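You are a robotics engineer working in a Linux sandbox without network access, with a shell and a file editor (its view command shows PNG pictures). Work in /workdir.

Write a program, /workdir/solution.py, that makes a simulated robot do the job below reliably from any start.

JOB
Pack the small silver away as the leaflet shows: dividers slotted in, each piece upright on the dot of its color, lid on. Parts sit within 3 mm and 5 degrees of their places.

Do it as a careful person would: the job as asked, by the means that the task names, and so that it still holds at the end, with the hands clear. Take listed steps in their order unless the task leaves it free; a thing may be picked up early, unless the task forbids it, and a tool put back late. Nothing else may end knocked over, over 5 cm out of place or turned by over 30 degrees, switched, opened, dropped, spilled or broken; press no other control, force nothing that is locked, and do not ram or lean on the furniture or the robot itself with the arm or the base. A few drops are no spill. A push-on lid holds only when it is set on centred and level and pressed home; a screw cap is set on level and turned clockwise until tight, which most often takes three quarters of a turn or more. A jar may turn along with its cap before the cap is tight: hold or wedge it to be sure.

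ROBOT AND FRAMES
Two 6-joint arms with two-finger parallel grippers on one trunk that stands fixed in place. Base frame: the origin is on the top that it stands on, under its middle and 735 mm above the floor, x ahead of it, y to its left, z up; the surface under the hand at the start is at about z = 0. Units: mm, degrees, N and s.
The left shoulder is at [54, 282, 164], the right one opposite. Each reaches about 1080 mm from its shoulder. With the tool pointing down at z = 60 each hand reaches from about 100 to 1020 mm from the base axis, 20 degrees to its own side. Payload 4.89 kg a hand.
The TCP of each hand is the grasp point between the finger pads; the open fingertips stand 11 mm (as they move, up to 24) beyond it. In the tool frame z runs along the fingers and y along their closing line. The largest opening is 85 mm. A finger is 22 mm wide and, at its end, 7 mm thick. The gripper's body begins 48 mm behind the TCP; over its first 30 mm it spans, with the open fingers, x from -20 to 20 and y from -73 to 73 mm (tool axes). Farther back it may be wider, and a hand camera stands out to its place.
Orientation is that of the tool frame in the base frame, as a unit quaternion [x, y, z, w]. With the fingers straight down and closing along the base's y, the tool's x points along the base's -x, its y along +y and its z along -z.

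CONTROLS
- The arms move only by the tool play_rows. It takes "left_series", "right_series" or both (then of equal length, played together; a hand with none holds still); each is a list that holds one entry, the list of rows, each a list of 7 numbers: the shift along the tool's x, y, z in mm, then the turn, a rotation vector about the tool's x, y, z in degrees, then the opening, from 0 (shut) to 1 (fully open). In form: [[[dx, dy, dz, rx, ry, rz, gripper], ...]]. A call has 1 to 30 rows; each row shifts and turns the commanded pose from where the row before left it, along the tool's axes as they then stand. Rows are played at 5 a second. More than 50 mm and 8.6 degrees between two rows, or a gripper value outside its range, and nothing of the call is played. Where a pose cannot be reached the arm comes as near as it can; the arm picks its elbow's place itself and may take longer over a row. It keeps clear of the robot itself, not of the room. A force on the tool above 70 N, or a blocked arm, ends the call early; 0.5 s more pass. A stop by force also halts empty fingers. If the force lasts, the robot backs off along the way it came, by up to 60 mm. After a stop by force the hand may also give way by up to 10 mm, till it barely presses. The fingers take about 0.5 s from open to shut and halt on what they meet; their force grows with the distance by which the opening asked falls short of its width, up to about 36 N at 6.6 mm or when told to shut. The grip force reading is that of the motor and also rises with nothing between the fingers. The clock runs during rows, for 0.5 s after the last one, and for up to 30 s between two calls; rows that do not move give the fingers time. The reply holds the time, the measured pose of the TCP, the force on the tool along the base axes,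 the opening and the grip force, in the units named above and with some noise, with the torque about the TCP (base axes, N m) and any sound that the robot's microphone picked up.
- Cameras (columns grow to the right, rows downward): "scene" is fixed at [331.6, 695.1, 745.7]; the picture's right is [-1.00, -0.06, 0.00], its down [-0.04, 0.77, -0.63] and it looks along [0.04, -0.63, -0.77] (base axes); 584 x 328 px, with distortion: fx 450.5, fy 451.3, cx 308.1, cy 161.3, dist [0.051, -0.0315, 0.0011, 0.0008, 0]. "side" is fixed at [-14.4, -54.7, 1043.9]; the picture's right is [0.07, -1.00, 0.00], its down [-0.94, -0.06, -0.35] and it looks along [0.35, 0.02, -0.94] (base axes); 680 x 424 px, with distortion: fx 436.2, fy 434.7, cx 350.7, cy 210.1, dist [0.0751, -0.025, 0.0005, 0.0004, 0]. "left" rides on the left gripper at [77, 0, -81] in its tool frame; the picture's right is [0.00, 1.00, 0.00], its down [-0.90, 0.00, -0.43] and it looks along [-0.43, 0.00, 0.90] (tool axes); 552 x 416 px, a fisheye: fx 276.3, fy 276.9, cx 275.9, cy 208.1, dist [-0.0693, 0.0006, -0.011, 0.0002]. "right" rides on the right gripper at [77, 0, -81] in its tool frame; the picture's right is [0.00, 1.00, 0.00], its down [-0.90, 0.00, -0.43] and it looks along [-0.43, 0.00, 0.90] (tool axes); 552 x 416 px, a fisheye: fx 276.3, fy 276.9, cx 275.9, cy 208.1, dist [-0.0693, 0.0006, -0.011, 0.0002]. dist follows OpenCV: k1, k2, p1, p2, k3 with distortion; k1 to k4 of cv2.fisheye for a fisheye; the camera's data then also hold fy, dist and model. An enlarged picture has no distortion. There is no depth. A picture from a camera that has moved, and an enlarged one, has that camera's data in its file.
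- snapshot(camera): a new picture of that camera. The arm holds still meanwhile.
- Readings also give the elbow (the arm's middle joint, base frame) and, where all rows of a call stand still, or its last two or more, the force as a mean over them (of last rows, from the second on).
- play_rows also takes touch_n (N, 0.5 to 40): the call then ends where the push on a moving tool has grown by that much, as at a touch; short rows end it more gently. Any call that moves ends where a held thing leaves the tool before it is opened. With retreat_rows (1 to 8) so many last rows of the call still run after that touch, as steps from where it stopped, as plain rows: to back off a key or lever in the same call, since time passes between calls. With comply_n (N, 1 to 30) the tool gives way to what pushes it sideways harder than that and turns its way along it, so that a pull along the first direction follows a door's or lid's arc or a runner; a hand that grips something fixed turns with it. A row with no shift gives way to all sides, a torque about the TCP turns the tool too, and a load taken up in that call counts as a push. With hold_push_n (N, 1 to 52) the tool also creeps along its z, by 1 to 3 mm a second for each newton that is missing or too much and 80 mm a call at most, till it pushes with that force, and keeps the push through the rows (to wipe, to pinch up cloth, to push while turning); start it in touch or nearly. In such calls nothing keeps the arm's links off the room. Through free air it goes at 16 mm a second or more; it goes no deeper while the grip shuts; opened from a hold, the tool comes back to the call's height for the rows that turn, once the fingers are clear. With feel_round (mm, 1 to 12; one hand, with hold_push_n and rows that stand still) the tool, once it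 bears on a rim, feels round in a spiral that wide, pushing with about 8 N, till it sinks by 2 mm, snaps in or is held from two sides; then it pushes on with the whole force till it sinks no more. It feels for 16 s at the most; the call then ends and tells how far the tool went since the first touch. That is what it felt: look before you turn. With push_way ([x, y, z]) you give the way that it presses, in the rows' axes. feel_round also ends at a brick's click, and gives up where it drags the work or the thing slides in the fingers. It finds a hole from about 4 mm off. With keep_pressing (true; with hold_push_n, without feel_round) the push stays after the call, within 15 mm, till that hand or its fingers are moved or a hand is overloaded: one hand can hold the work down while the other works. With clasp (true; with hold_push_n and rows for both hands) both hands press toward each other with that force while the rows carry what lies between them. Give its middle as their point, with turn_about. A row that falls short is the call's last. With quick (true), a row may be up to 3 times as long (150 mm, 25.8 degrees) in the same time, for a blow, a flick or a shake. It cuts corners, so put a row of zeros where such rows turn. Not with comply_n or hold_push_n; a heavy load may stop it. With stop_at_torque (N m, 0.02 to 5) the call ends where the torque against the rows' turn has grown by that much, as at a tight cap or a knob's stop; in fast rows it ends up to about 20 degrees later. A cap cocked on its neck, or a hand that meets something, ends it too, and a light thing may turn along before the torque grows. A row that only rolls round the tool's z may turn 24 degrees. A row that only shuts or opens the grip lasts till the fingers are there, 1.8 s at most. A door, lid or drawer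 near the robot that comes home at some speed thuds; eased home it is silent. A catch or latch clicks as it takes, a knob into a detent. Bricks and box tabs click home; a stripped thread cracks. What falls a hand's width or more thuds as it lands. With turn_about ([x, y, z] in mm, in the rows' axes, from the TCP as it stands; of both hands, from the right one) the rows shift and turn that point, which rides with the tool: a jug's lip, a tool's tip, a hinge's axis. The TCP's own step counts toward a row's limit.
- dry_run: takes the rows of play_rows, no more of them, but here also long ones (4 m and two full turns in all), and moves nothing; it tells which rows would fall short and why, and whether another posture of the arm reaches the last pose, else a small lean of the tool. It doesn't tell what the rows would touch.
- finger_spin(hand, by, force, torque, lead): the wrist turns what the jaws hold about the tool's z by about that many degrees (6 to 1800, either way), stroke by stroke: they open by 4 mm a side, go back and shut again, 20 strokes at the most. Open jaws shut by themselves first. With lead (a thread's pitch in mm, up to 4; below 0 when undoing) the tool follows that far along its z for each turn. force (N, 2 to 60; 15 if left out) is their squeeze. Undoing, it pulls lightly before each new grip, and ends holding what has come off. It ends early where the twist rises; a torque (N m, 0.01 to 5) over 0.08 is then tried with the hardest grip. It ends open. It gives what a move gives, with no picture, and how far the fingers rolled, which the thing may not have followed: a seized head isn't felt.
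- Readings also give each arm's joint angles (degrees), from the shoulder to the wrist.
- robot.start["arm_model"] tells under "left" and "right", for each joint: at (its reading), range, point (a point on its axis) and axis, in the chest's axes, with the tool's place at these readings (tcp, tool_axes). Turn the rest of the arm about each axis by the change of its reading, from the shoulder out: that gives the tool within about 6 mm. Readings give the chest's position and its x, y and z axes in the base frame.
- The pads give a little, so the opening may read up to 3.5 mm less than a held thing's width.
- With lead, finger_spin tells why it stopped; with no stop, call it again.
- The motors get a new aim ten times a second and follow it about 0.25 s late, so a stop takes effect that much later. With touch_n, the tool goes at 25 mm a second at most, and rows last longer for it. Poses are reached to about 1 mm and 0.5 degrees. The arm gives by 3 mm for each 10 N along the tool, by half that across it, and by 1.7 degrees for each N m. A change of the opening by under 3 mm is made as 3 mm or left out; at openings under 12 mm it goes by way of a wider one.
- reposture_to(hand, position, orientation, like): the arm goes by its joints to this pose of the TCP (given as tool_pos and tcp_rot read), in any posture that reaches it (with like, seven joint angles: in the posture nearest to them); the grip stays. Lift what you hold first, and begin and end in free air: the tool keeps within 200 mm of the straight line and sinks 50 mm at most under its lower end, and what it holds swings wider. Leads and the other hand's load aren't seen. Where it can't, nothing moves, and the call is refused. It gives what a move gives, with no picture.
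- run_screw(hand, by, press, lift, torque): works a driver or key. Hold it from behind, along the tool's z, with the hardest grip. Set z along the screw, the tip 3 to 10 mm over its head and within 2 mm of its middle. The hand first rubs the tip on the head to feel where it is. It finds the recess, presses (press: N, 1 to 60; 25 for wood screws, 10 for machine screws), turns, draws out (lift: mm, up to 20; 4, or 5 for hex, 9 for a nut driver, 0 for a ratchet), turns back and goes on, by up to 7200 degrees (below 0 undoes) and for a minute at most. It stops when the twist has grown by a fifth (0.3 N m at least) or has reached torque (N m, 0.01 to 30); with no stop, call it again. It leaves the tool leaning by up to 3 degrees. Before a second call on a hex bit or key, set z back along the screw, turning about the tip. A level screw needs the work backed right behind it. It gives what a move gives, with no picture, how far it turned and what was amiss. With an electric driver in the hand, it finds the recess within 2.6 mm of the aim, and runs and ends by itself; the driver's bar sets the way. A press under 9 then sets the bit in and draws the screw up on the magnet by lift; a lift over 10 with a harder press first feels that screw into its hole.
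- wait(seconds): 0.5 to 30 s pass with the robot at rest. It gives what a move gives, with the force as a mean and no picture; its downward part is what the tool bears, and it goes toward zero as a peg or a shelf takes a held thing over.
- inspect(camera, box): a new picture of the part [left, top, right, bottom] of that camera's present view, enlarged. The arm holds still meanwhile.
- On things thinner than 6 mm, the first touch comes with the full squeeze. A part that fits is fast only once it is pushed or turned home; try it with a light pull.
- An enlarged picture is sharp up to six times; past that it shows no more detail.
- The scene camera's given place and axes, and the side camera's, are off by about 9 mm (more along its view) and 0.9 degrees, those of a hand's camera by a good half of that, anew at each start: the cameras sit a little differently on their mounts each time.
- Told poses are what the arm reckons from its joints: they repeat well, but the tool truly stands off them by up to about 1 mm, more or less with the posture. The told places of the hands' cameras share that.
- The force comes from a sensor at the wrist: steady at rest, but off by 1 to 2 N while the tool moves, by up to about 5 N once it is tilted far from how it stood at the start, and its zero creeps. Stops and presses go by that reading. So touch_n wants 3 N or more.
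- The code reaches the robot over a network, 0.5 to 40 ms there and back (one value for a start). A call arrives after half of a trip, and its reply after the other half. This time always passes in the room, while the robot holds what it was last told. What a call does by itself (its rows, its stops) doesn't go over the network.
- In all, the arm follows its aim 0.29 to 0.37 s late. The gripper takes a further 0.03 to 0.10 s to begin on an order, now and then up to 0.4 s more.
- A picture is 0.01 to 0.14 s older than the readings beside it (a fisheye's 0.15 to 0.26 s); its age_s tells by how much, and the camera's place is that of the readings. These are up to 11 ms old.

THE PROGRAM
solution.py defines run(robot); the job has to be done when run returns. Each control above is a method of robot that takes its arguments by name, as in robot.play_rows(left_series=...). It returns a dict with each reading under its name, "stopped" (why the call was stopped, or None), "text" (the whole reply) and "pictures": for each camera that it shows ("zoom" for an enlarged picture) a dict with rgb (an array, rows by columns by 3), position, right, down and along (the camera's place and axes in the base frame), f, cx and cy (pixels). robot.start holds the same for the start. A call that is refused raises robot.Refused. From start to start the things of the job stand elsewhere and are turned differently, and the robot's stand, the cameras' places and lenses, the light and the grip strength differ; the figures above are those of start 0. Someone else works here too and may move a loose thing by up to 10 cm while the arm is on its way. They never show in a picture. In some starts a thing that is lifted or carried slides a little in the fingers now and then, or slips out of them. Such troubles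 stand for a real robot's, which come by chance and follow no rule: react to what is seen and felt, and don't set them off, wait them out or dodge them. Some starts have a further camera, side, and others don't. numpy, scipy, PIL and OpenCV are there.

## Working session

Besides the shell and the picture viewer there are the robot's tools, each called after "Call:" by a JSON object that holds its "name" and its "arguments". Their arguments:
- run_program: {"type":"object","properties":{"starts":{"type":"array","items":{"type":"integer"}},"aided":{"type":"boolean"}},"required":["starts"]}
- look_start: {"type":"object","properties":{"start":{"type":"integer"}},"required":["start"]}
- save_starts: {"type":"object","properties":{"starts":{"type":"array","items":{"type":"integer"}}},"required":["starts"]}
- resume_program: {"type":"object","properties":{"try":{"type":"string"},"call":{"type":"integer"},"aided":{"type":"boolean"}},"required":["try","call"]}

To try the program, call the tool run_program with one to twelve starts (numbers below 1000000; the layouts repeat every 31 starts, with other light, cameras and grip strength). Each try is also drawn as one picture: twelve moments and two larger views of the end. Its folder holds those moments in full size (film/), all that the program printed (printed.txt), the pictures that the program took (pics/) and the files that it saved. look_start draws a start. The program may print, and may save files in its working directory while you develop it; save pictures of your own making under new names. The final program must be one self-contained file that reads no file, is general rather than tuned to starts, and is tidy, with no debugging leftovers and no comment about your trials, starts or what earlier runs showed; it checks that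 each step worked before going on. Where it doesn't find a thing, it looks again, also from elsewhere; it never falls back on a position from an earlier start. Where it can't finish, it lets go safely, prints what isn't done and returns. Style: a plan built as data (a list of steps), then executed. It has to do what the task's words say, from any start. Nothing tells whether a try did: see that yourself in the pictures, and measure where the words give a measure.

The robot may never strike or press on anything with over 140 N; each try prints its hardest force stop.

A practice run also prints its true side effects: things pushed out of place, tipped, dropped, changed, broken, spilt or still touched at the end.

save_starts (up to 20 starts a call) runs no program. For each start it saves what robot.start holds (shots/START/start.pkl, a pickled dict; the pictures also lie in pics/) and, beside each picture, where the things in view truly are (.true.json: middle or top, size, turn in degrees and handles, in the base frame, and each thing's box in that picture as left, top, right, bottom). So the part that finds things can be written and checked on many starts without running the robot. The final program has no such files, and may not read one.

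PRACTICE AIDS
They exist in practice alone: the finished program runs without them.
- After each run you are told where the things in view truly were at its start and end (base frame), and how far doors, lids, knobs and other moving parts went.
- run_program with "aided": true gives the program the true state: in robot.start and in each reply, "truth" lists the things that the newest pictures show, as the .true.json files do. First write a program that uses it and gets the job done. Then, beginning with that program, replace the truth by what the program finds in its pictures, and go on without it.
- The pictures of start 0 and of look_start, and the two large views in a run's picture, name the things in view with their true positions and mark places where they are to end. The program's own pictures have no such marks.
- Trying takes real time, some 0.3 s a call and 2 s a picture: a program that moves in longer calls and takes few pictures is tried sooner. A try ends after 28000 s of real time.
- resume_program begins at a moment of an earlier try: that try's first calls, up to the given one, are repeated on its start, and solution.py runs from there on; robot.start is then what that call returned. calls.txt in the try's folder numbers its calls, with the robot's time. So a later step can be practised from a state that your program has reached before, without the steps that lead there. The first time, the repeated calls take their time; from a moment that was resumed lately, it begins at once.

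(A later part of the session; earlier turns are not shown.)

```bash
cd /workdir && cat src/60_cell.py
```

```text
# ---------------------------------------------------------------- the work place

COUNTS = {"lid": 1, "long divider": 1, "short divider": 4, "salt cellar": 2, "pepper pot": 2, "cup": 6}
CLUTTER_TOP = 84.0
TABLE_TOP = Block(pose_of((300, 0, -50)), (1400, 1800, 100))
CLUTTER = Block(pose_of((300, 0, 0)), (1400, 1800, 2 * CLUTTER_TOP))
OUT_OF_BOUNDS = [Block(pose_of((1175, 0, 0)), (1000, 4000, 4000)), Block(pose_of((1040, 1480, 0)), (1000, 2000, 4000))]
OUT_OF_BOUNDS += [Block(pose_of((0, 1500 * side, 0)), (4000, 1000, 4000)) for side in (-1, 1)]
UNSEEN_BACK = [Block(pose_of((660, 0, 140)), (340, 900, 280))]
BOX_PARTS = [Block(pose_of((0, 0, -6)), (132, 306, 12))]
BOX_PARTS += [Block(pose_of((60 * s, 0, RIM_HEIGHT / 2)), (4, 298, RIM_HEIGHT)) for s in (-1, 1)]
BOX_PARTS += [Block(pose_of((0, 147 * s, RIM_HEIGHT / 2)), (124, 4, RIM_HEIGHT)) for s in (-1, 1)]
TOOL_TURNS = np.array([rot_z(yaw) @ rot_y(tilt) @ DOWN for yaw in range(0, 360, 30) for tilt in (0, 22, -18)])
SURVEY_SPOTS = {"left": [(320, 400), (320, 230), (130, 200), (480, 130), (110, -90), (110, -280), (260, -400)],
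                "right": [(150, 40), (330, 0), (480, -100), (300, -200), (500, -380), (330, -480), (130, 330)]}
CALIBRATION_VIEWS = [(0, 0, 0, 230), (0, 0, 20, 300), (0, 70, 0, 300), (0, 150, 0, 230), (130, 0, 15, 260),
                     (0, 0, -20, 200), (-130, 0, 15, 260), (0, -70, 0, 300), (0, -150, 0, 230)]


@dataclass(eq=False)
class Thing:
    kind: str
    pose: np.ndarray
    home: np.ndarray = None
    """Its place in the box's frame, once it is packed."""

    @property
    def model(self):
        return MODELS[self.kind]

    @property
    def centre(self):
        return self.pose[:3, 3]

    @property
    def tilt(self):
        return angle_between(self.pose[:3, 2], UP)

    def solids(self):
        return self.model.solids(self.pose)

    def corners(self, margin):
        """Points round the thing for a picture to take in."""
        points = self.model.balls[:, :3]
        low, high = points.min(0) - margin, points.max(0) + margin
        return apply(self.pose, list(itertools.product(*np.linspace(low, high, 3).T)))


class Cell:
    """The two arms and what is known of the table. One arm works while the other is parked."""

    def __init__(self, robot):
        self.robot, self.arms = robot, {hand: Arm(robot, hand) for hand in HANDS}
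        for hand in HANDS:
            self.arms[hand].other = self.arms[other_than(hand)]
        self.hand, self.boxes, self.dot_kinds, self.things = None, {}, None, []
        self.leaflet, self.mat, self.holders, self.last_seen = UNSEEN_BACK, None, [], None
        self.random = np.random.default_rng(1)

    @property
    def arm(self):
        return self.arms[self.hand]

    @property
    def box(self):
        """The box's pose as the working arm finds it."""
        return self.boxes[self.hand] if self.hand in self.boxes else next(iter(self.boxes.values()))

    def hands(self):
        return sorted(HANDS, key=lambda hand: hand != self.hand)

    def solids(self, without=None):
        parts = [Block(self.box @ part.pose, part.size) for part in BOX_PARTS] if self.boxes else []
        parts += [block for holder in self.holders for block in holder.model.blocks(holder.pose)]
        parts += [solid for thing in self.things if thing is not without for solid in thing.solids()]
        return TRUNK + OUT_OF_BOUNDS + self.leaflet + parts

    def high_solids(self, without=None):
        """What is in the way of moves above the table's clutter."""
        tall = [thing for thing in self.things if thing is not without
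                and thing.centre[2] + thing.model.lowest(thing.pose[:3, :3]) > CLUTTER_TOP - 2 or thing.kind == "lid"]
        return [CLUTTER] + TRUNK + OUT_OF_BOUNDS + self.leaflet + [s for thing in tall if thing is not without for s in thing.solids()]

    # ------------------------------------------------------------ getting about

    def swing(self, arm, joints, load=NO_LOAD, without=None, stride=42):
        """Takes an arm through free air to these joint angles."""
        arm.settle()
        balls = np.r_[hand_balls(arm.jaw * FULL_OPENING), hand_balls(arm.opening)]
        for seed in range(5):
            way = find_way(arm.hand, arm.joints, joints, arm.other.joints, balls, load, self.high_solids(without), seed)
            if way is None:
                continue
            steps = joint_steps(arm.hand, way, stride, 7.5)
            poses = list(tool_poses(arm.hand, steps)[1:])
            tight = own_gap(arm.hand, steps, arm.other.joints).min() < 25
            if not tight or arm.can_follow(poses):
                arm.play(poses)
                return
        raise NoWay(f"no way for the {arm.hand} arm")

    def use(self, hand):
        """Parks the other arm, so that this one has the whole table."""
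        other = self.arms[other_than(hand)]
        if np.abs(other.joints - PARKED).max() > 3:
            self.swing(other, PARKED)
            other.settle()
        self.hand = hand
        return self.arm

    def travel(self, pose, **options):
        joints = solve_joints(self.hand, pose, POSTURE)[0]
        if np.isnan(joints).any():
            raise NoWay(f"the {self.hand} arm does not reach that far")
        self.swing(self.arm, joints, **options)
        self.arm.settle()
        if apart(self.arm.pose, pose)[0] > 8:
            raise Trouble(f"the {self.hand} arm did not get to its pose")

    def reachable(self, hand, poses):
        """Joint angles for these poses, and which of them the open hand may take up in free air."""
        joints = solve_joints(hand, poses, POSTURE)
        fine = ~np.isnan(joints).any(1) & (np.abs(joints[:, 4] - 90) < 65)
        fine[fine] = own_gap(hand, joints[fine], PARKED) > 4
        fine[fine] = room_gap(hand, joints[fine], HAND_HULL, self.high_solids()) > 14
        return joints, fine

    # ------------------------------------------------------------ looking

    def viewpoints(self, hand, points, distance, slants, without):
        """Tool poses that show these points: poses, joint angles, directions to the camera, and how much is hidden."""
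        arm, centre = self.arms[hand], points.mean(0)
        start = self.random.uniform(0, 30)
        ways = np.array([rot_z(start + yaw) @ rot_y(slant) @ UP for slant in slants for yaw in range(0, 360, 30 if slant else 360)])
        ways, turns = np.repeat(ways, len(TOOL_TURNS), 0), np.tile(TOOL_TURNS, (len(ways), 1, 1))
        eyes = centre + distance * ways
        poses = np.tile(np.eye(4), (len(ways), 1, 1))
        poses[:, :3, :3], poses[:, :3, 3] = turns, eyes - turns @ arm.mount[:3, 3]
        local = np.einsum("nki,nij->nkj", np.r_[[centre], points] - eyes[:, None], turns @ arm.mount[:3, :3])
        hidden = 1 - sample(arm.outlook, arm.lens.pixels(local)).mean(1)
        joints, fine = self.reachable(hand, poses)
        fine &= (unit(local[:, 0])[:, 2] > 0.85) & (hidden < 0.5)
        poses, joints, ways, eyes, hidden = (column[fine] for column in (poses, joints, ways, eyes, hidden))
        sight = centre + np.linspace(0.1, 0.85, 16)[:, None] * (eyes - centre)[:, None]
        own = [Rod(a[:, None], b[:, None], radius) for a, b, radius in arm_rods(hand, joints)[:6]]
        hidden += np.clip(1 - gap_to(own + TRUNK + self.leaflet, sight, 0) / 40, 0, 2)
        hidden += np.clip(1 - gap_to(self.solids(without), sight, 0) / 18, 0, 1) / 2
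        return poses, joints, ways, hidden + np.clip(1 - own_gap(hand, joints, PARKED) / 30, 0, 1) / 4

    def look(self, points, distance, slants, count, without=None, hands=None, zoom=True, earlier=()):
        """Pictures of these points from directions that lie well apart, also from those of the earlier ones."""
        options = {}
        for hand in hands or self.hands():
            options[hand] = self.viewpoints(hand, points, distance, slants, without)
            ways = options[hand][2][options[hand][3] < 0.4]
            if len(ways) and (count == 1 or (ways @ ways.T).min() < 0.8):
                break
        else:
            hand = max(options, key=lambda hand: (options[hand][3] < 1).sum())
        poses, joints, ways, hidden = options[hand]
        arm, views, left = self.use(hand) if len(poses) else None, [], np.ones(len(poses), bool)
        for _ in range(count + 4):
            if len(views) == count or not left.any():
                break
            cost = 5 * hidden + np.abs(joints - arm.joints).max(1) / 150
            for view in [*earlier, *views]:
                cost += 4 * np.maximum(ways @ unit(view.eye - points.mean(0)) - 0.55, 0)
            choice = np.flatnonzero(left)[cost[left].argmin()]
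            left &= np.abs(joints - joints[choice]).max(1) > 12
            arm.set_jaw(FULL_OPENING)
            with contextlib.suppress(NoWay):
                self.travel(poses[choice])
                views.append(arm.close_up(points) if zoom else arm.snapshot())
        return views

    def overlook(self, spot, distance=370, hands=None):
        """A wide picture from above a spot of the table, in a list; an empty list if no arm gets there."""
        ring = circle_edges((*spot, 20), 150, PLAIN, 12).points
        return self.look(ring, distance, (0, 14), 1, hands=hands, zoom=False)

    def survey(self, hand, jitter=0):
        return [view for spot in SURVEY_SPOTS[hand]
                for view in self.overlook(spot + self.random.uniform(-jitter, jitter, 2), hands=[hand])]

    def learn_camera(self, hand):
        """Finds the box, and from its dots how the hand's camera sits and sees colours."""
        arm, box = self.use(hand), self.box if self.boxes else None
        for spot in itertools.product((280, 180, 380), (0, 150, -150)):
            for view in self.overlook(spot, hands=[hand]) if box is None else ():
                box = spot_box(view, floor_pattern, 0, range(-88, 92, 4))
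        if box is None:
            raise Trouble("the box is not in sight")
        corners, views = apply(box, rectangle_edges(70, 150, 0).points), []
        for along, yaw, tilt, distance in CALIBRATION_VIEWS:
            axes = rot_z(yaw + self.random.uniform(-4, 4)) @ rot_y(tilt) @ DOWN
            eye = apply(box, (0, along, 0)) - distance * axes @ rot_y(-10) @ UP
            pose = pose_of(eye - axes @ NOMINAL_MOUNT[:3, 3], axes)
            if self.reachable(hand, pose[None])[1][0]:
                self.travel(pose)
                views.append(arm.close_up(corners))
        arm.correction, self.boxes[hand] = calibrate(views, box)
        floor, self.dot_kinds = read_dots(views[0], self.box)
        arm.balance = arm.balance * FLOOR_COLOUR / FLOOR_COLOUR.mean() * floor.mean() / floor
        if any(self.dot_kinds.count(kind) != COUNTS[kind] for kind in PIECES):
            raise Trouble("the dots' colours are not clear")

    def fit_box(self, views, guess, slack, reaches):
        """Fits the box, with what is packed in it, near this pose."""
        points = apply(self.box, BOX_EDGES.points)
        solids = [solid for solid in self.solids() if solid.distance(self.box[:3, 3]) < 200]

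        def edges_for(view, now):
            return BOX_EDGES.only(clear_sight(apply(self.box @ inverse(now), view.eye), points, solids))

        return fit_pose(views, guess, edges_for, (slack, slack, 0, 0, 0, slack / 5), reaches)

    def find_box(self):
        """Looks whether the box has been moved; what is packed goes along with it."""
        guess = self.box
        for _ in range(3):
            views = self.look(apply(guess, RIM_EDGES.points), 290, (0, 14), 3)
            pose, share = self.fit_box(views, guess, 6, (7, 4, 1.8, 1.2))
            if share > 0.55:
                break
            for view in self.overlook(self.box[:2, 3] + self.random.uniform(-40, 40, 2)):
                spot = spot_box(view, rim_pattern, RIM_HEIGHT, yaw_of(self.box) + np.arange(-50, 51, 2))
                guess = guess if spot is None else shifted(spot, (self.box[2, 3] - FLOOR_Z) * UP)
        if share > 0.55 and (np.array(apart(pose, self.box)) > (1.0, 0.4)).any():
            shift = pose @ inverse(self.box)
            self.boxes = {hand: shift @ box for hand, box in self.boxes.items()}
            for thing in self.things:
                thing.pose = thing.pose if thing.home is None else shift @ thing.pose

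    # ------------------------------------------------------------ keeping track of the things

    def beside_box(self, places):
        """How far these places lie outside the box's walls, at whatever height."""
        return Block(self.box, (*BOX_INSIDE, 999)).distance(places)

    def levels_at(self, place):
        """Heights of what a thing near this place may rest on."""
        ground = np.array([*place[:2], MAT_Z])
        if self.beside_box(place) < 0:
            return FLOOR_Z, FLOOR_Z + MODELS["long divider"].height
        if any(thing.kind == "lid" and thing.solids()[0].distance(ground + 30 * UP) < 0 for thing in self.things):
            return MAT_Z + MODELS["lid"].height,
        inside = Block(self.mat.pose, (*self.mat.size[:2], 999)).distance(ground)
        return (0, MAT_Z) if abs(inside) < 45 else (MAT_Z,) if inside < 0 else (0,)

    def taken(self, place, without=None):
        return gap_to(self.solids(without), np.array([[place]]), 0)[0] < 6

    def has_room(self, thing):
        """Whether a thing may be in its supposed place for all that is known of the others."""
        if thing.kind not in DIVIDERS:
            return thing.kind == "lid" or not self.taken(thing.centre)
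        points = apply(thing.pose, np.linspace(-0.45, 0.45, 27)[:, None] * (thing.model.size[0], 0, 0))
        return (gap_to(self.solids(), points[:, None], 0) < 2.5).mean() < 0.45

    def candidates(self, kind, views):
        """Things of this kind that the views may show, the likeliest first, each with whether it is beyond doubt."""
        model, found = MODELS[kind], []
        if kind in PIECES:
            for near in hunches(kind, views):
                showing = best_views(views, near, 3)
                if showing and not self.taken(near) and not any(
                        score > 0.3 and np.linalg.norm((pose[:3, 3] - near)[:2]) < 24 for score, pose in found):
                    found.append(search_pose(model, showing, near, self.levels_at(near)))
            found.sort(key=lambda entry: -entry[0])
            return [(Thing(kind, pose), score > 0.33) for score, pose in found if score > 0.07]
        top, feature = MAT_Z + model.height, (lambda view: tinge(view.rgb, RED)) if kind == "lid" else lightness
        yaws = np.arange(-180, 0, 400 / model.size[0])
        found = spot_oblongs(*blend(views, top, feature), top - model.height / 2, model.size[:2], yaws, 0.3)
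        if kind == "lid" or not self.holders:
            return [(Thing(kind, pose), score > 0.6) for score, pose in found[:12]]
        found += [(0.55, self.box @ seat) for seat in SEATS[kind]]
        for level in (MAT_Z, FLOOR_Z + model.height, MAT_Z + MODELS["lid"].height):
            for score, pose in spot_oblongs(*blend(views, level + 3, lightness), 0, model.size[::2], yaws, 0.3):
                found += [(score, pose @ pose_of((0, 0, ground + model.size[1] / 2), rot_x(90)))
                          for ground in self.levels_at(pose[:3, 3]) if abs(ground - level) < 10]
        return [(Thing(kind, pose), False) for _, pose in sorted(found, key=lambda entry: -entry[0])]

    def measure(self, thing, views, enough=0.38):
        """Refits a thing near its supposed pose; gives False if the views do not show enough of its edges there."""
        model, solids = thing.model, self.solids(thing)
        if not views:
            return False
        if thing.kind in DIVIDERS and thing.tilt < 45 and self.beside_box(thing.centre) < 0:
            share = fit_model(model, views, thing.pose, (0, 0.3, 1, 0, 0.5, 0), (1.4, 1, 0.8), solids, tinted=False)[1]
            return share > enough - 0.05
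        if thing.kind not in PIECES:
            pose, share = fit_slab(model, views, thing.pose, solids)
            found = share > max(enough, 0.48)
            if found:
                thing.pose = model.right_way_up(views, pose) if thing.kind in DIVIDERS and thing.tilt > 45 else pose
            return found
        levels = self.levels_at(thing.centre)
        for turns in (RESTING, TUMBLED):
            score, pose = search_pose(model, views, thing.centre, levels, turns)
            pose, share = fit_model(model, views, pose, (4, 4, 4, 8, 8, 0), (2.5, 1.5, 1, 0.8), solids)
            found = score > 0.12 and share > max(enough, 0.5 * (turns is RESTING)) and not self.taken(pose[:3, 3], thing)
            if found and (pose[2, 2] > 0.9 or painted_right(model, views, pose, solids)):
                thing.pose = brought_to_rest(model, views, pose, levels, solids)
                return True
        return False

    def examine(self, thing):
        """Looks closely at a thing from two sides, and from two more if in doubt; gives False if it is not there."""
        distance, views = max(215, 1.6 * thing.model.radius), []
        for enough in (0.54, 0.38):
            views += self.look(thing.corners(16), distance, (22, 34), 2, thing, earlier=views)
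            if self.measure(thing, views, enough):
                return True
        return False

    def missing(self):
        return [kind for kind, count in COUNTS.items() if sum(thing.kind == kind for thing in self.things) < count]

    def take_stock(self, views):
        """Adds the things that are not accounted for, as far as these views show them: first those beyond doubt."""
        doubtful = []
        for kind in self.missing() if views else ():
            for thing, sure in self.candidates(kind, views):
                if not sure:
                    doubtful.append(thing)
                elif kind in self.missing() and self.has_room(thing):
                    self.things.append(thing)
        misses = []
        for thing in doubtful:
            if thing.kind in self.missing() and misses.count(thing.kind) < 4 and self.has_room(thing):
                if self.examine(thing) and self.has_room(thing):
                    self.things.append(thing)
                else:
                    misses.append(thing.kind)

    def find_missing(self):
        """Looks round where a thing was last seen, then over the whole table, till every thing is accounted for."""
        if self.last_seen is not None and self.missing():
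            ring = circle_edges((*self.last_seen[:2], 20), 120, PLAIN, 12).points
            self.take_stock(self.look(ring, 300, (0, 14, 24), 3, zoom=False))
        if self.missing():
            self.take_stock([view for hand in self.hands() for view in self.survey(hand, 20)])
        if self.missing():
            self.things = [thing for thing in self.things if thing.home is not None or self.examine(thing)]
            self.take_stock([view for hand in self.hands() for view in self.survey(hand, 70)])
        if self.missing():
            raise Trouble("not found: " + ", ".join(self.missing()))

    def lose(self, thing):
        """Forgets where a thing was, so that it will be looked for."""
        self.things.remove(thing)
        self.last_seen = thing.centre
        raise Trouble(f"a {thing.kind} is not where it was")

    def get_to_know(self):
        views = []
        for hand in HANDS:
            if hand not in self.boxes:
                self.learn_camera(hand)
            views += self.survey(hand, 10)
        self.mat = spot_mat(views)
        self.leaflet = spot_leaflet(views, self.box)
        self.take_stock(views)
        self.find_missing()
        dividers = [thing for thing in self.things if thing.kind in DIVIDERS]
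        for thing in dividers:
            if not self.examine(thing):
                self.lose(thing)
        self.holders = [Thing(thing.kind, thing.pose) for thing in dividers]
```

```bash
cd /workdir && cat src/70_hands.py
```

```text
# ---------------------------------------------------------------- moving things

FINGER_PLAY = 13.0
LEAST_GAP = 1.5
ENTRY_HEIGHT = 34.0
PROBES = np.array([(0, 0, 0), (0.8, 0, 0), (-0.8, 0, 0), (0, 0.7, 0), (0, -0.7, 0)])
PASSING_PLACE, PASSING_BACK = (340, 0, 170), pose_of((0, 0, -110))


@dataclass
class Way:
    """How a hand gets to a thing in this pose and away again: shifts of the tool, from the grasp up to free air."""
    hand: str
    pose: np.ndarray
    shifts: list
    cost: float


@dataclass
class Move:
    grasp: Grasp
    fetch: Way
    goals: list
    cost: float


def way_points(shifts, stride=7.0):
    return np.concatenate([np.linspace(a, b, 2 + int(np.linalg.norm(b - a) / stride))[1:] for a, b in zip(shifts, shifts[1:])])


def crowding(gap, comfort):
    """A cost that grows as a gap shrinks below what is comfortable."""
    return np.where(gap < LEAST_GAP, np.inf, 10 * np.maximum(1 - gap / comfort, 0) ** 2)


class Handler(Cell):
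    """Picks things up and sets them down."""

    def __init__(self, robot):
        super().__init__(robot)
        self.held, self.grasp, self.origin, self.free_force = None, None, None, 0.0
        self.exit, self.ruled_out, self.vouched_for = [], [], []

    # ------------------------------------------------------------ planning

    def pose_costs(self, hand, tools, balls, load, solids):
        """How awkward it is for the arm to take up each of these tool poses."""
        joints = solve_joints(hand, tools, POSTURE)
        fine = ~np.isnan(joints).any(1) & (np.abs(joints[:, 4] - 90) < 68) & (np.abs(joints[:, 5]) < 166)
        costs = np.full(len(tools), np.inf)
        if fine.any():
            joints, centres = joints[fine], balls_at(tools[fine], balls)
            near = [solid for solid in solids if solid.distance(tools[0, :3, 3]) < 330]
            links = gap_to(self.high_solids()[1:], *rod_balls(arm_rods(hand, joints)[4:], 5))
            costs[fine] = (crowding(gap_to(near, centres, balls[:, 3]), 11) + crowding(links - 8, 25) / 3
                           + crowding(gap_to([TABLE_TOP, self.mat], centres, balls[:, 3]), 5) / 2
                           + crowding(own_gap(hand, joints, PARKED, load), 25) / 3)
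        return costs

    def ways_out(self, thing, pose, tool, balls):
        """Shifts that take the hand above the clutter: straight up or, for a piece, first a little aside."""
        lowest = (apply(tool, balls[:, :3])[:, 2] - balls[:, 3]).min()
        bottom = pose[2, 3] - thing.model.lowest(pose[:3, :3]) - 0.2 * thing.model.radius * (thing.kind not in PIECES)
        rise = max(CLUTTER_TOP + 8 - min(lowest, bottom), 45)
        ahead = np.cross(tool[:3, 1], UP)
        asides = [-32 * tool[:3, 2], 35 * ahead, -35 * ahead] if thing.kind in PIECES else []
        return [[0 * UP, rise * UP]] + [[0 * UP, 4 * UP, 4 * UP + aside, aside * (1, 1, 0) + rise * UP] for aside in asides]

    def best_way(self, hand, thing, poses, grasp, limit=np.inf):
        """The best way for this grasp on a thing in one of the poses, or None if none costs less than the limit."""
        model, solids = thing.model, self.solids(thing)
        poses = np.reshape([pose @ model.symmetries for pose in poses], (-1, 4, 4))
        tools = poses @ grasp.tool
        fine = (np.abs(tools[:, 2, 1]) < 0.4) & (tools[:, 2, 2] < -0.2)
        for other_hand, tool in self.ruled_out:
            fine &= (other_hand != hand) | (np.abs(tools - tool)[:, :3] / (0.2, 0.2, 0.2, 15) > 1).any((1, 2))
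        poses, tools = poses[fine], tools[fine]
        balls, load = hand_balls(grasp.width + FINGER_PLAY), placed(inverse(grasp.tool), model.balls)
        start = self.arms[hand].joints if hand == self.hand else READY
        effort = (np.degrees(np.arccos(np.clip(-tools[:, 2, 2], -1, 1))) / 28) ** 2 + 12 * tools[:, 2, 1] ** 2
        effort += grasp.risk + np.nan_to_num(np.abs(solve_joints(hand, tools, POSTURE) - start)[:, 5]) / 250
        at_grasp, best = effort + self.pose_costs(hand, tools, balls, load, solids), None
        for k in np.argsort(at_grasp)[:10]:
            for shifts in self.ways_out(thing, poses[k], tools[k], balls):
                if at_grasp[k] + 0.4 * (len(shifts) - 2) >= limit:
                    break
                path = np.array([shifted(tools[k], shift) for shift in way_points(shifts)])
                cost = max(at_grasp[k], effort[k] + self.pose_costs(hand, path, balls, load, solids).max())
                cost += 0.4 * (len(shifts) - 2)
                if thing.kind in PIECES and cost < limit:
                    brush = gap_to(model.solids(poses[k]), balls_at(path, balls), balls[:, 3]).min()
                    scrape = gap_to(solids + [self.mat] * (len(shifts) > 2), balls_at(path[1:], load), load[:, 3]).min()
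                    cost += crowding(brush, 4.5) + crowding(max(scrape + 3, LEAST_GAP), 8)
                if cost < limit:
                    best, limit = Way(hand, poses[k], shifts, cost), cost
        return best

    def plan_move(self, thing, goals, limit):
        """The cheapest move below the limit that takes a thing to one of the goal poses, or None."""
        best = None
        for hand in self.hands():
            change = 1.0 * (hand != self.hand)
            for grasp in thing.model.grasps:
                fetch = self.best_way(hand, thing, [thing.pose], grasp, limit - change)
                bring = fetch and self.best_way(hand, thing, goals, grasp, limit - change - fetch.cost)
                if bring:
                    limit = change + fetch.cost + bring.cost
                    best = Move(grasp, fetch, goals, limit)
        return best

    def spare_places(self, thing, turns):
        """Poses for a piece, turned in these ways, on the roomiest free spots of the mat."""
        spots = TABLE.places(MAT_Z + 12)[::8, ::8].reshape(-1, 3)
        inside = -Block(self.mat.pose, (*self.mat.size[:2], 999)).distance(spots)
        racks = [solid for holder in self.holders for solid in holder.solids()]
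        room = np.min([gap_to(self.solids(thing), spots[:, None], 0), gap_to(racks, spots[:, None], 33),
                       self.beside_box(spots), 1.5 * inside], 0)
        chosen = []
        for k in np.argsort(-room):
            if room[k] > 36 and len(chosen) < 3 and all(np.linalg.norm(spots[k] - spot) > 70 for spot in chosen):
                chosen.append(spots[k])
        return [pose_of((*spot[:2], MAT_Z + thing.model.lowest(turn)), turn) for spot in chosen for turn in turns]

    def free_holders(self, thing):
        """The poses in which a divider could stand in a holder."""
        solids = [solid for other in self.things if other is not thing for solid in other.solids()]
        return [holder.pose for holder in self.holders if holder.kind == thing.kind
                and gap_to(solids, balls_at(holder.pose[None], thing.model.balls), 0)[0] > 5]

    def plan_passing(self, thing):
        """How to take a lying divider by its edges and pass it to the other hand, which can stand it in a holder.

        Gives the first hand's grasp and way, the divider's pose as it is passed, and the second hand's grasp."""
        model, plans = thing.model, []
        for hand, side in zip(HANDS, (1, -1)):
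            taker = other_than(hand)
            pinches = [(pinch, self.best_way(hand, thing, [thing.pose], pinch, 45)) for pinch in model.edge_grasps(thing.pose)]
            grasps = [model.face_grasp(place, yaw, 5) for place in model.pinch_places for yaw in (0, 180)]
            grasps = [(grasp, self.best_way(taker, thing, self.free_holders(thing), grasp, 45)) for grasp in grasps]
            for (pinch, fetch), (grasp, bring), symmetry in itertools.product(pinches, grasps, model.symmetries):
                pose, span = pose_of(PASSING_PLACE, rot_x(45 * side)) @ symmetry, abs(pinch.contact[0] - grasp.contact[0])
                if fetch and bring and span > 55 and (pose @ pinch.tool)[2, 2] < -0.2:
                    joints, fine = zip(*[self.reachable(who, np.array([tool, tool @ PASSING_BACK]))
                                         for who, tool in ((hand, pose @ pinch.tool), (taker, pose @ grasp.tool))])
                    if np.all(fine):
                        cost = fetch.cost + bring.cost + abs(span - 90) / 12 + np.abs(joints)[..., 5].sum() / 150
                        plans.append((cost, pinch, fetch, pose, grasp))
        if not plans:
            raise Trouble(f"no way to take the lying {thing.kind}")
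        return min(plans, key=lambda plan: plan[0])[1:]

    def next_move(self, thing, goal):
        """A move to the goal or, where that is awkward, to a place from which the piece can be taken better."""
        best = self.plan_move(thing, [goal], 45)
        if thing.kind in PIECES and (best is None or best.cost > 8):
            best = self.plan_move(thing, self.spare_places(thing, [LEVEL]), best.cost - 7 if best else 45) or best
        if thing.kind in PIECES and (best is None or best.cost > 25):
            lying = [pose for pose in self.spare_places(thing, attitudes((90, 45))) if self.easy_from(thing, pose)]
            best = self.plan_move(thing, lying, best.cost - 14 if best else 45) or best
        return best

    def easy_from(self, thing, pose):
        """Whether a piece that lay like this could be stood up without trouble."""
        grasps = [grasp for grasp in thing.model.grasps if 0.6 < -grasp.tool[2, 2] < 0.8]
        return any(self.best_way(hand, thing, [pose], grasp, 8) for hand in self.hands() for grasp in grasps)

    # ------------------------------------------------------------ looking out

    def confirm(self, thing):
        """Looks for a resting thing from where the hand is, and refits its place if it is small enough to show whole."""
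        views = [self.arm.close_up(thing.corners(8))]
        pose, share = fit_model(thing.model, views, thing.pose, (3, 3, 0, 0, 0, 2), (4, 2, 1.2, 0.8), self.solids(thing), LEVEL)
        if thing.model.radius > 100:
            return share > 0.2 and apart(pose, thing.pose)[0] < 4.5
        thing.pose = pose if share > 0.35 else thing.pose
        return share > 0.35

    def check_neighbours(self, target):
        """Makes sure that the pieces round the target still are where they were."""
        view = self.arm.snapshot()
        for thing in list(self.things):
            near = thing.kind in PIECES and np.linalg.norm(thing.centre - target.centre) < 190
            if near and thing.home is None and thing not in self.vouched_for and not self.shows(view, thing):
                self.vouched_for.append(thing)
                if not self.examine(thing):
                    self.lose(thing)
                return False
        return True

    def shows(self, view, thing):
        """False if the view has a clear sight of a piece's place and the piece is not to be seen there."""
        points = ball_points(thing.centre, 20)
        if (view.sees(points) & clear_sight(view.eye, points, self.solids(thing))).mean() < 0.7:
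            return True
        level = thing.centre[2] - thing.model.lowest(thing.pose[:3, :3])
        return search_pose(thing.model, [view], thing.centre, [level], [thing.pose[:3, :3]], 6)[0] > 0.1

    def check_hold(self):
        """Looks how the held thing sits in the fingers; False if that can't be told, or if a divider has slid."""
        arm, thing = self.arm, self.held
        arm.settle()
        thing.pose = arm.pose @ inverse(self.grasp.tool)
        if thing.kind in DIVIDERS:
            mark = apply(thing.pose, (thing.model.mark - 6, 0, thing.model.height / 2))
            return not thing.model.has_slid(arm.close_up(ball_points(mark, 30)), thing.pose)
        view, pads = arm.close_up(thing.corners(14)), pose_of(apply(thing.pose, self.grasp.contact), arm.pose[:3, :3])
        pose, share = fit_held(thing.model, view, thing.pose, pads)
        if share > 0.35:
            thing.pose = pose
            self.grasp = replace(self.grasp, tool=inverse(pose) @ arm.pose, contact=apply(inverse(pose), pads[:3, 3]))
        return share > 0.35

    # ------------------------------------------------------------ the moves

    def enter(self, route):
        """Follows tool poses down from free air. Gives False if the hand or its load touches something."""
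        poses = [pose for a, b in zip([self.arm.aim, *route], route) for pose in line(a, b, 5)]
        if not self.arm.can_follow(poses):
            self.ruled_out.append((self.hand, route[-1]))
            raise Trouble(f"the {self.hand} arm can't get down there")
        self.exit = route[::-1]
        if self.arm.play(poses, touch_n=5):
            return False
        self.arm.go_exactly(route[-1])
        self.free_force = self.arm.read("wrist_force")[2]
        return True

    def pull_free(self):
        """Lifts a divider or the lid off the box; if the box comes along, sets it down again and lets go."""
        arm, thing, start = self.arm, self.held, self.arm.aim
        arm.slide(shifted(start, (ENTRY_HEIGHT - 2) * UP), stride=4)
        arm.settle()
        if self.free_force - arm.read("wrist_force")[2] > (5 if thing.kind == "lid" else 1.3):
            arm.slide(start, stride=1.5, touch_n=8)
            self.let_go()
            raise Trouble(f"the {thing.kind} sticks to the box")

    def leave(self):
        """Takes the hand back up the way it came."""
        arm, thing = self.arm, self.held
        if self.exit and thing is not None and thing.kind not in PIECES and self.beside_box(thing.centre) < 0:
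            self.pull_free()
        while len(self.exit) > 1 and self.exit[0][2, 3] < arm.aim[2, 3] + 1:
            self.exit.pop(0)
        route = [pose_of(pose[:3, 3], arm.aim[:3, :3]) for pose in self.exit]
        if route:
            arm.play([pose for a, b in zip([arm.aim, *route], route) for pose in line(a, b, 7)])
        self.exit = []

    def approach(self, way, grasp, **options):
        """Goes to the top of a way down."""
        try:
            self.travel(shifted(way.pose @ grasp.tool, way.shifts[-1]), **options)
        except NoWay:
            self.ruled_out.append((way.hand, way.pose @ grasp.tool))
            raise

    def pick(self, thing, grasp, way):
        arm, self.vouched_for = self.arms[way.hand], [thing]
        while True:
            thing.pose = way.pose
            self.use(way.hand).set_jaw(grasp.width + FINGER_PLAY)
            self.approach(way, grasp)
            if self.check_neighbours(thing):
                break
            way = self.best_way(way.hand, thing, [thing.pose], grasp, way.cost + 5)
            if way is None:
                raise Trouble(f"the things round the {thing.kind} have moved")
        if not self.confirm(thing):
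            raise Trouble(f"the {thing.kind} is no longer there")
        if not self.enter([shifted(thing.pose @ grasp.tool, shift) for shift in way.shifts[::-1]]):
            raise Trouble(f"something is in the way to the {thing.kind}")
        if not self.confirm(thing) or apart(thing.pose @ grasp.tool, arm.pose)[0] > 3:
            raise Trouble(f"the {thing.kind} is not between the fingers")
        if thing.kind in DIVIDERS and thing.tilt > 45 and arm.slide(shifted(arm.aim, -9 * UP), stride=0.8, touch_n=4):
            arm.go_exactly(shifted(arm.aim, (fingertip(grasp.width) - fingertip(arm.opening)) * UP))
        tool = inverse(thing.pose) @ arm.pose
        if not grasp.width - 5 < arm.grip(0) < grasp.width + 2.5:
            arm.grip(grasp.width + FINGER_PLAY)
            raise Trouble(f"the fingers missed the {thing.kind}")
        squared = grasp.tool[:3, :3] @ rot_y(turn_of(grasp.tool[:3, :3].T @ tool[:3, :3])[1])
        centred = tool[:3, 3] - (tool[:3, 3] - grasp.tool[:3, 3]) @ squared[:, 1] * squared[:, 1]
        self.held, self.grasp, self.origin, thing.home = thing, replace(grasp, tool=pose_of(centred, squared)), thing.pose, None
        self.leave()

    def bring(self, goals):
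        """Carries the held thing to above one of the goal poses; gives the way down."""
        way = self.best_way(self.hand, self.held, goals, self.grasp)
        if way is None:
            raise Trouble(f"no way to set the {self.held.kind} down")
        load = placed(inverse(self.grasp.tool), self.held.model.balls)
        self.approach(way, self.grasp, load=load, without=self.held, stride=30)
        return way

    def short_of(self, goal):
        """How far the held thing is above its goal."""
        return self.arm.pose[2, 3] - (goal @ self.grasp.tool)[2, 3]

    def come_down(self, goal, way, height):
        """Takes the held thing down to this height above its goal. Gives False if it touches something before."""
        tool = goal @ self.grasp.tool
        return self.enter([shifted(tool, shift) for shift in way.shifts[:0:-1] if shift[2] > height] + [shifted(tool, height * UP)])

    def lower(self, way):
        """Lowers the held thing till it rests on something."""
        height, stride = (4, 1) if self.held.kind in PIECES else (ENTRY_HEIGHT, 1.5)
        if self.come_down(way.pose, way, height):
            self.arm.slide(shifted(way.pose @ self.grasp.tool, -12 * UP), stride=stride, touch_n=5)

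    def press_home(self, goal, force, leeway):
        """Presses the held thing down, and feels about if it stays more than the leeway above its goal."""
        arm, tool = self.arm, goal @ self.grasp.tool
        for width in (0, 1.2, 2.6):
            if width:
                start = pose_of((*tool[:2, 3], arm.aim[2, 3]), tool[:3, :3])
                spiral = [width * np.sin(np.radians(turn / 4)) * heading(turn) for turn in np.linspace(0, 720, 28)]
                arm.play([shifted(start, offset) for offset in spiral], hold_push_n=7)
            arm.play([arm.aim] * 8, hold_push_n=force)
            if self.short_of(goal) < leeway:
                return

    def slot_in(self, way):
        """Lowers a divider into its slots, trying a little to each side where it catches."""
        arm = self.arm
        box, share = self.fit_box([arm.close_up(apply(self.box, RIM_EDGES.points))], self.box, 1, (1.8, 1.2))
        if share < 0.35:
            raise Trouble("the box is not where it was")
        goal = box @ inverse(self.box) @ way.pose
        if not (self.come_down(goal, way, ENTRY_HEIGHT) and self.check_hold()):
            raise Trouble(f"the {self.held.kind} has slid in the fingers")
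        for probe in PROBES:
            tool = goal @ pose_of(probe) @ self.grasp.tool
            arm.go_exactly(shifted(tool, ENTRY_HEIGHT * UP))
            arm.slide(shifted(tool, -6 * UP), stride=1.4, touch_n=4)
            if self.short_of(goal) < 11:
                return

    def let_go(self):
        self.held.pose = self.arm.pose @ inverse(self.grasp.tool)
        self.arm.grip(self.grasp.width + FINGER_PLAY)
        self.held = None
        self.leave()

    def put(self, goals):
        """Sets the held thing down in one of the goal poses."""
        thing = self.held
        for _ in range(3):
            way, before = self.bring(goals), self.grasp
            if not self.check_hold():
                raise Trouble(f"the {thing.kind} has slid in the fingers")
            if (np.array(apart(before.tool, self.grasp.tool)) < (4, 5)).all():
                break
        if thing.kind in DIVIDERS:
            self.slot_in(way)
        else:
            self.lower(way)
        if thing.kind == "lid":
            self.press_home(way.pose, 28, 11)
        if self.short_of(way.pose) > 12:
            raise Trouble(f"the {thing.kind} does not go down")
        self.let_go()
        thing.pose = way.pose

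    def put_back(self):
        """Gets rid of the held thing: a divider in a holder, a piece on a free spot, else where it came from."""
        thing, choices = self.held, []
        if thing.kind in DIVIDERS:
            choices = [self.free_holders(thing)]
        else:
            self.check_hold()
        if thing.kind in PIECES:
            hanging = [turn @ DOWN @ self.grasp.tool[:3, :3].T for turn in attitudes((0, 45))]
            choices = [self.spare_places(thing, [LEVEL]), self.spare_places(thing, attitudes((90, 45))),
                       [shifted(pose, 10 * UP) for pose in self.spare_places(thing, hanging)]]
        way = self.bring(next((goals for goals in choices if self.best_way(self.hand, thing, goals, self.grasp, 30)), [self.origin]))
        self.lower(way)
        if thing.kind in DIVIDERS and way.pose[2, 2] > 0.9:
            self.press_home(way.pose, 14, 2)
        self.let_go()
        thing.pose = thing.pose if thing.kind in PIECES else way.pose

    def stand_up(self, thing):
        """Gets a lying divider back into a holder."""
        pinch, fetch, pose, grasp = self.plan_passing(thing)
        self.pick(thing, pinch, fetch)
        giver, taker = self.arm, self.arm.other
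        self.travel(pose @ self.grasp.tool, load=placed(inverse(self.grasp.tool), thing.model.balls), without=thing, stride=25)
        giver.go_exactly(pose @ self.grasp.tool)
        thing.pose = pose
        taker.set_jaw(36)
        self.swing(taker, solve_joints(taker.hand, pose @ grasp.tool @ PASSING_BACK, POSTURE)[0])
        taker.settle()
        try:
            arrived = not taker.slide(pose @ grasp.tool, stride=4, touch_n=5)
            if not (arrived and 1 < taker.grip(0) < 12):
                raise Trouble(f"the {taker.hand} hand missed the {thing.kind}")
            self.hand, self.grasp = taker.hand, grasp
        finally:
            empty = self.arm.other
            empty.grip(FULL_OPENING / 2)
            empty.slide(empty.aim @ PASSING_BACK, stride=8)
        self.use(taker.hand)
        self.put_back()

    def feel_ends(self, thing):
        """Presses a divider that stands in the box down at both ends, with shut fingers; gives how high each is."""
        model = thing.model
        way = min(filter(None, (self.best_way(hand, thing, [thing.pose], model.grasps[0]) for hand in self.hands())),
                  key=lambda way: way.cost + 9 * (way.hand != self.hand), default=None)
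        if way is None:
            raise Trouble(f"no way to the {thing.kind}")
        arm, heights = self.use(way.hand), []
        arm.set_jaw(0)
        for place in model.press_places:
            tool = thing.pose @ pose_of((place, 3, model.height / 2 + fingertip(0)), way.pose[:3, :3].T @ thing.pose[:3, :3] @ DOWN)
            self.travel(shifted(tool, 46 * UP))
            self.exit = [arm.aim]
            if arm.slide(shifted(tool, -9 * UP), stride=2, touch_n=5):
                arm.play([arm.aim] * 6, hold_push_n=14)
            heights.append(arm.pose[2, 3] - tool[2, 3])
            self.leave()
        return heights

    def make_room(self, thing, goal):
        """Sets a loose piece aside that is close to this thing or to its goal; gives False if there is none to move."""
        def gap(pose):
            return gap_to(thing.solids() + thing.model.solids(goal), pose[None, None, :3, 3], 0)[0]

        loose = [other for other in self.things if other is not thing and other.kind in PIECES and other.home is None]
        for other in sorted((other for other in loose if gap(other.pose) < 90), key=lambda other: gap(other.pose)):
            if not self.examine(other):
                self.lose(other)
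            for turns in ([LEVEL], attitudes((90, 45))):
                move = self.plan_move(other, [pose for pose in self.spare_places(other, turns) if gap(pose) > 100], 22)
                if move:
                    self.pick(other, move.grasp, move.fetch)
                    self.put(move.goals)
                    return True
        return False

    def recover(self):
        """After a mishap: brings the hand up and empties it."""
        thing, arm = self.held, self.arm
        if thing is not None:
            thing.pose = arm.pose @ inverse(self.grasp.tool)
            if arm.dropped or arm.opening < max(self.grasp.width - 9, 1):
                self.held, arm.dropped = None, False
                self.things.remove(thing)
                self.last_seen = thing.centre
        self.leave()
        if self.held is not None:
            self.use(self.hand)
            self.put_back()
```

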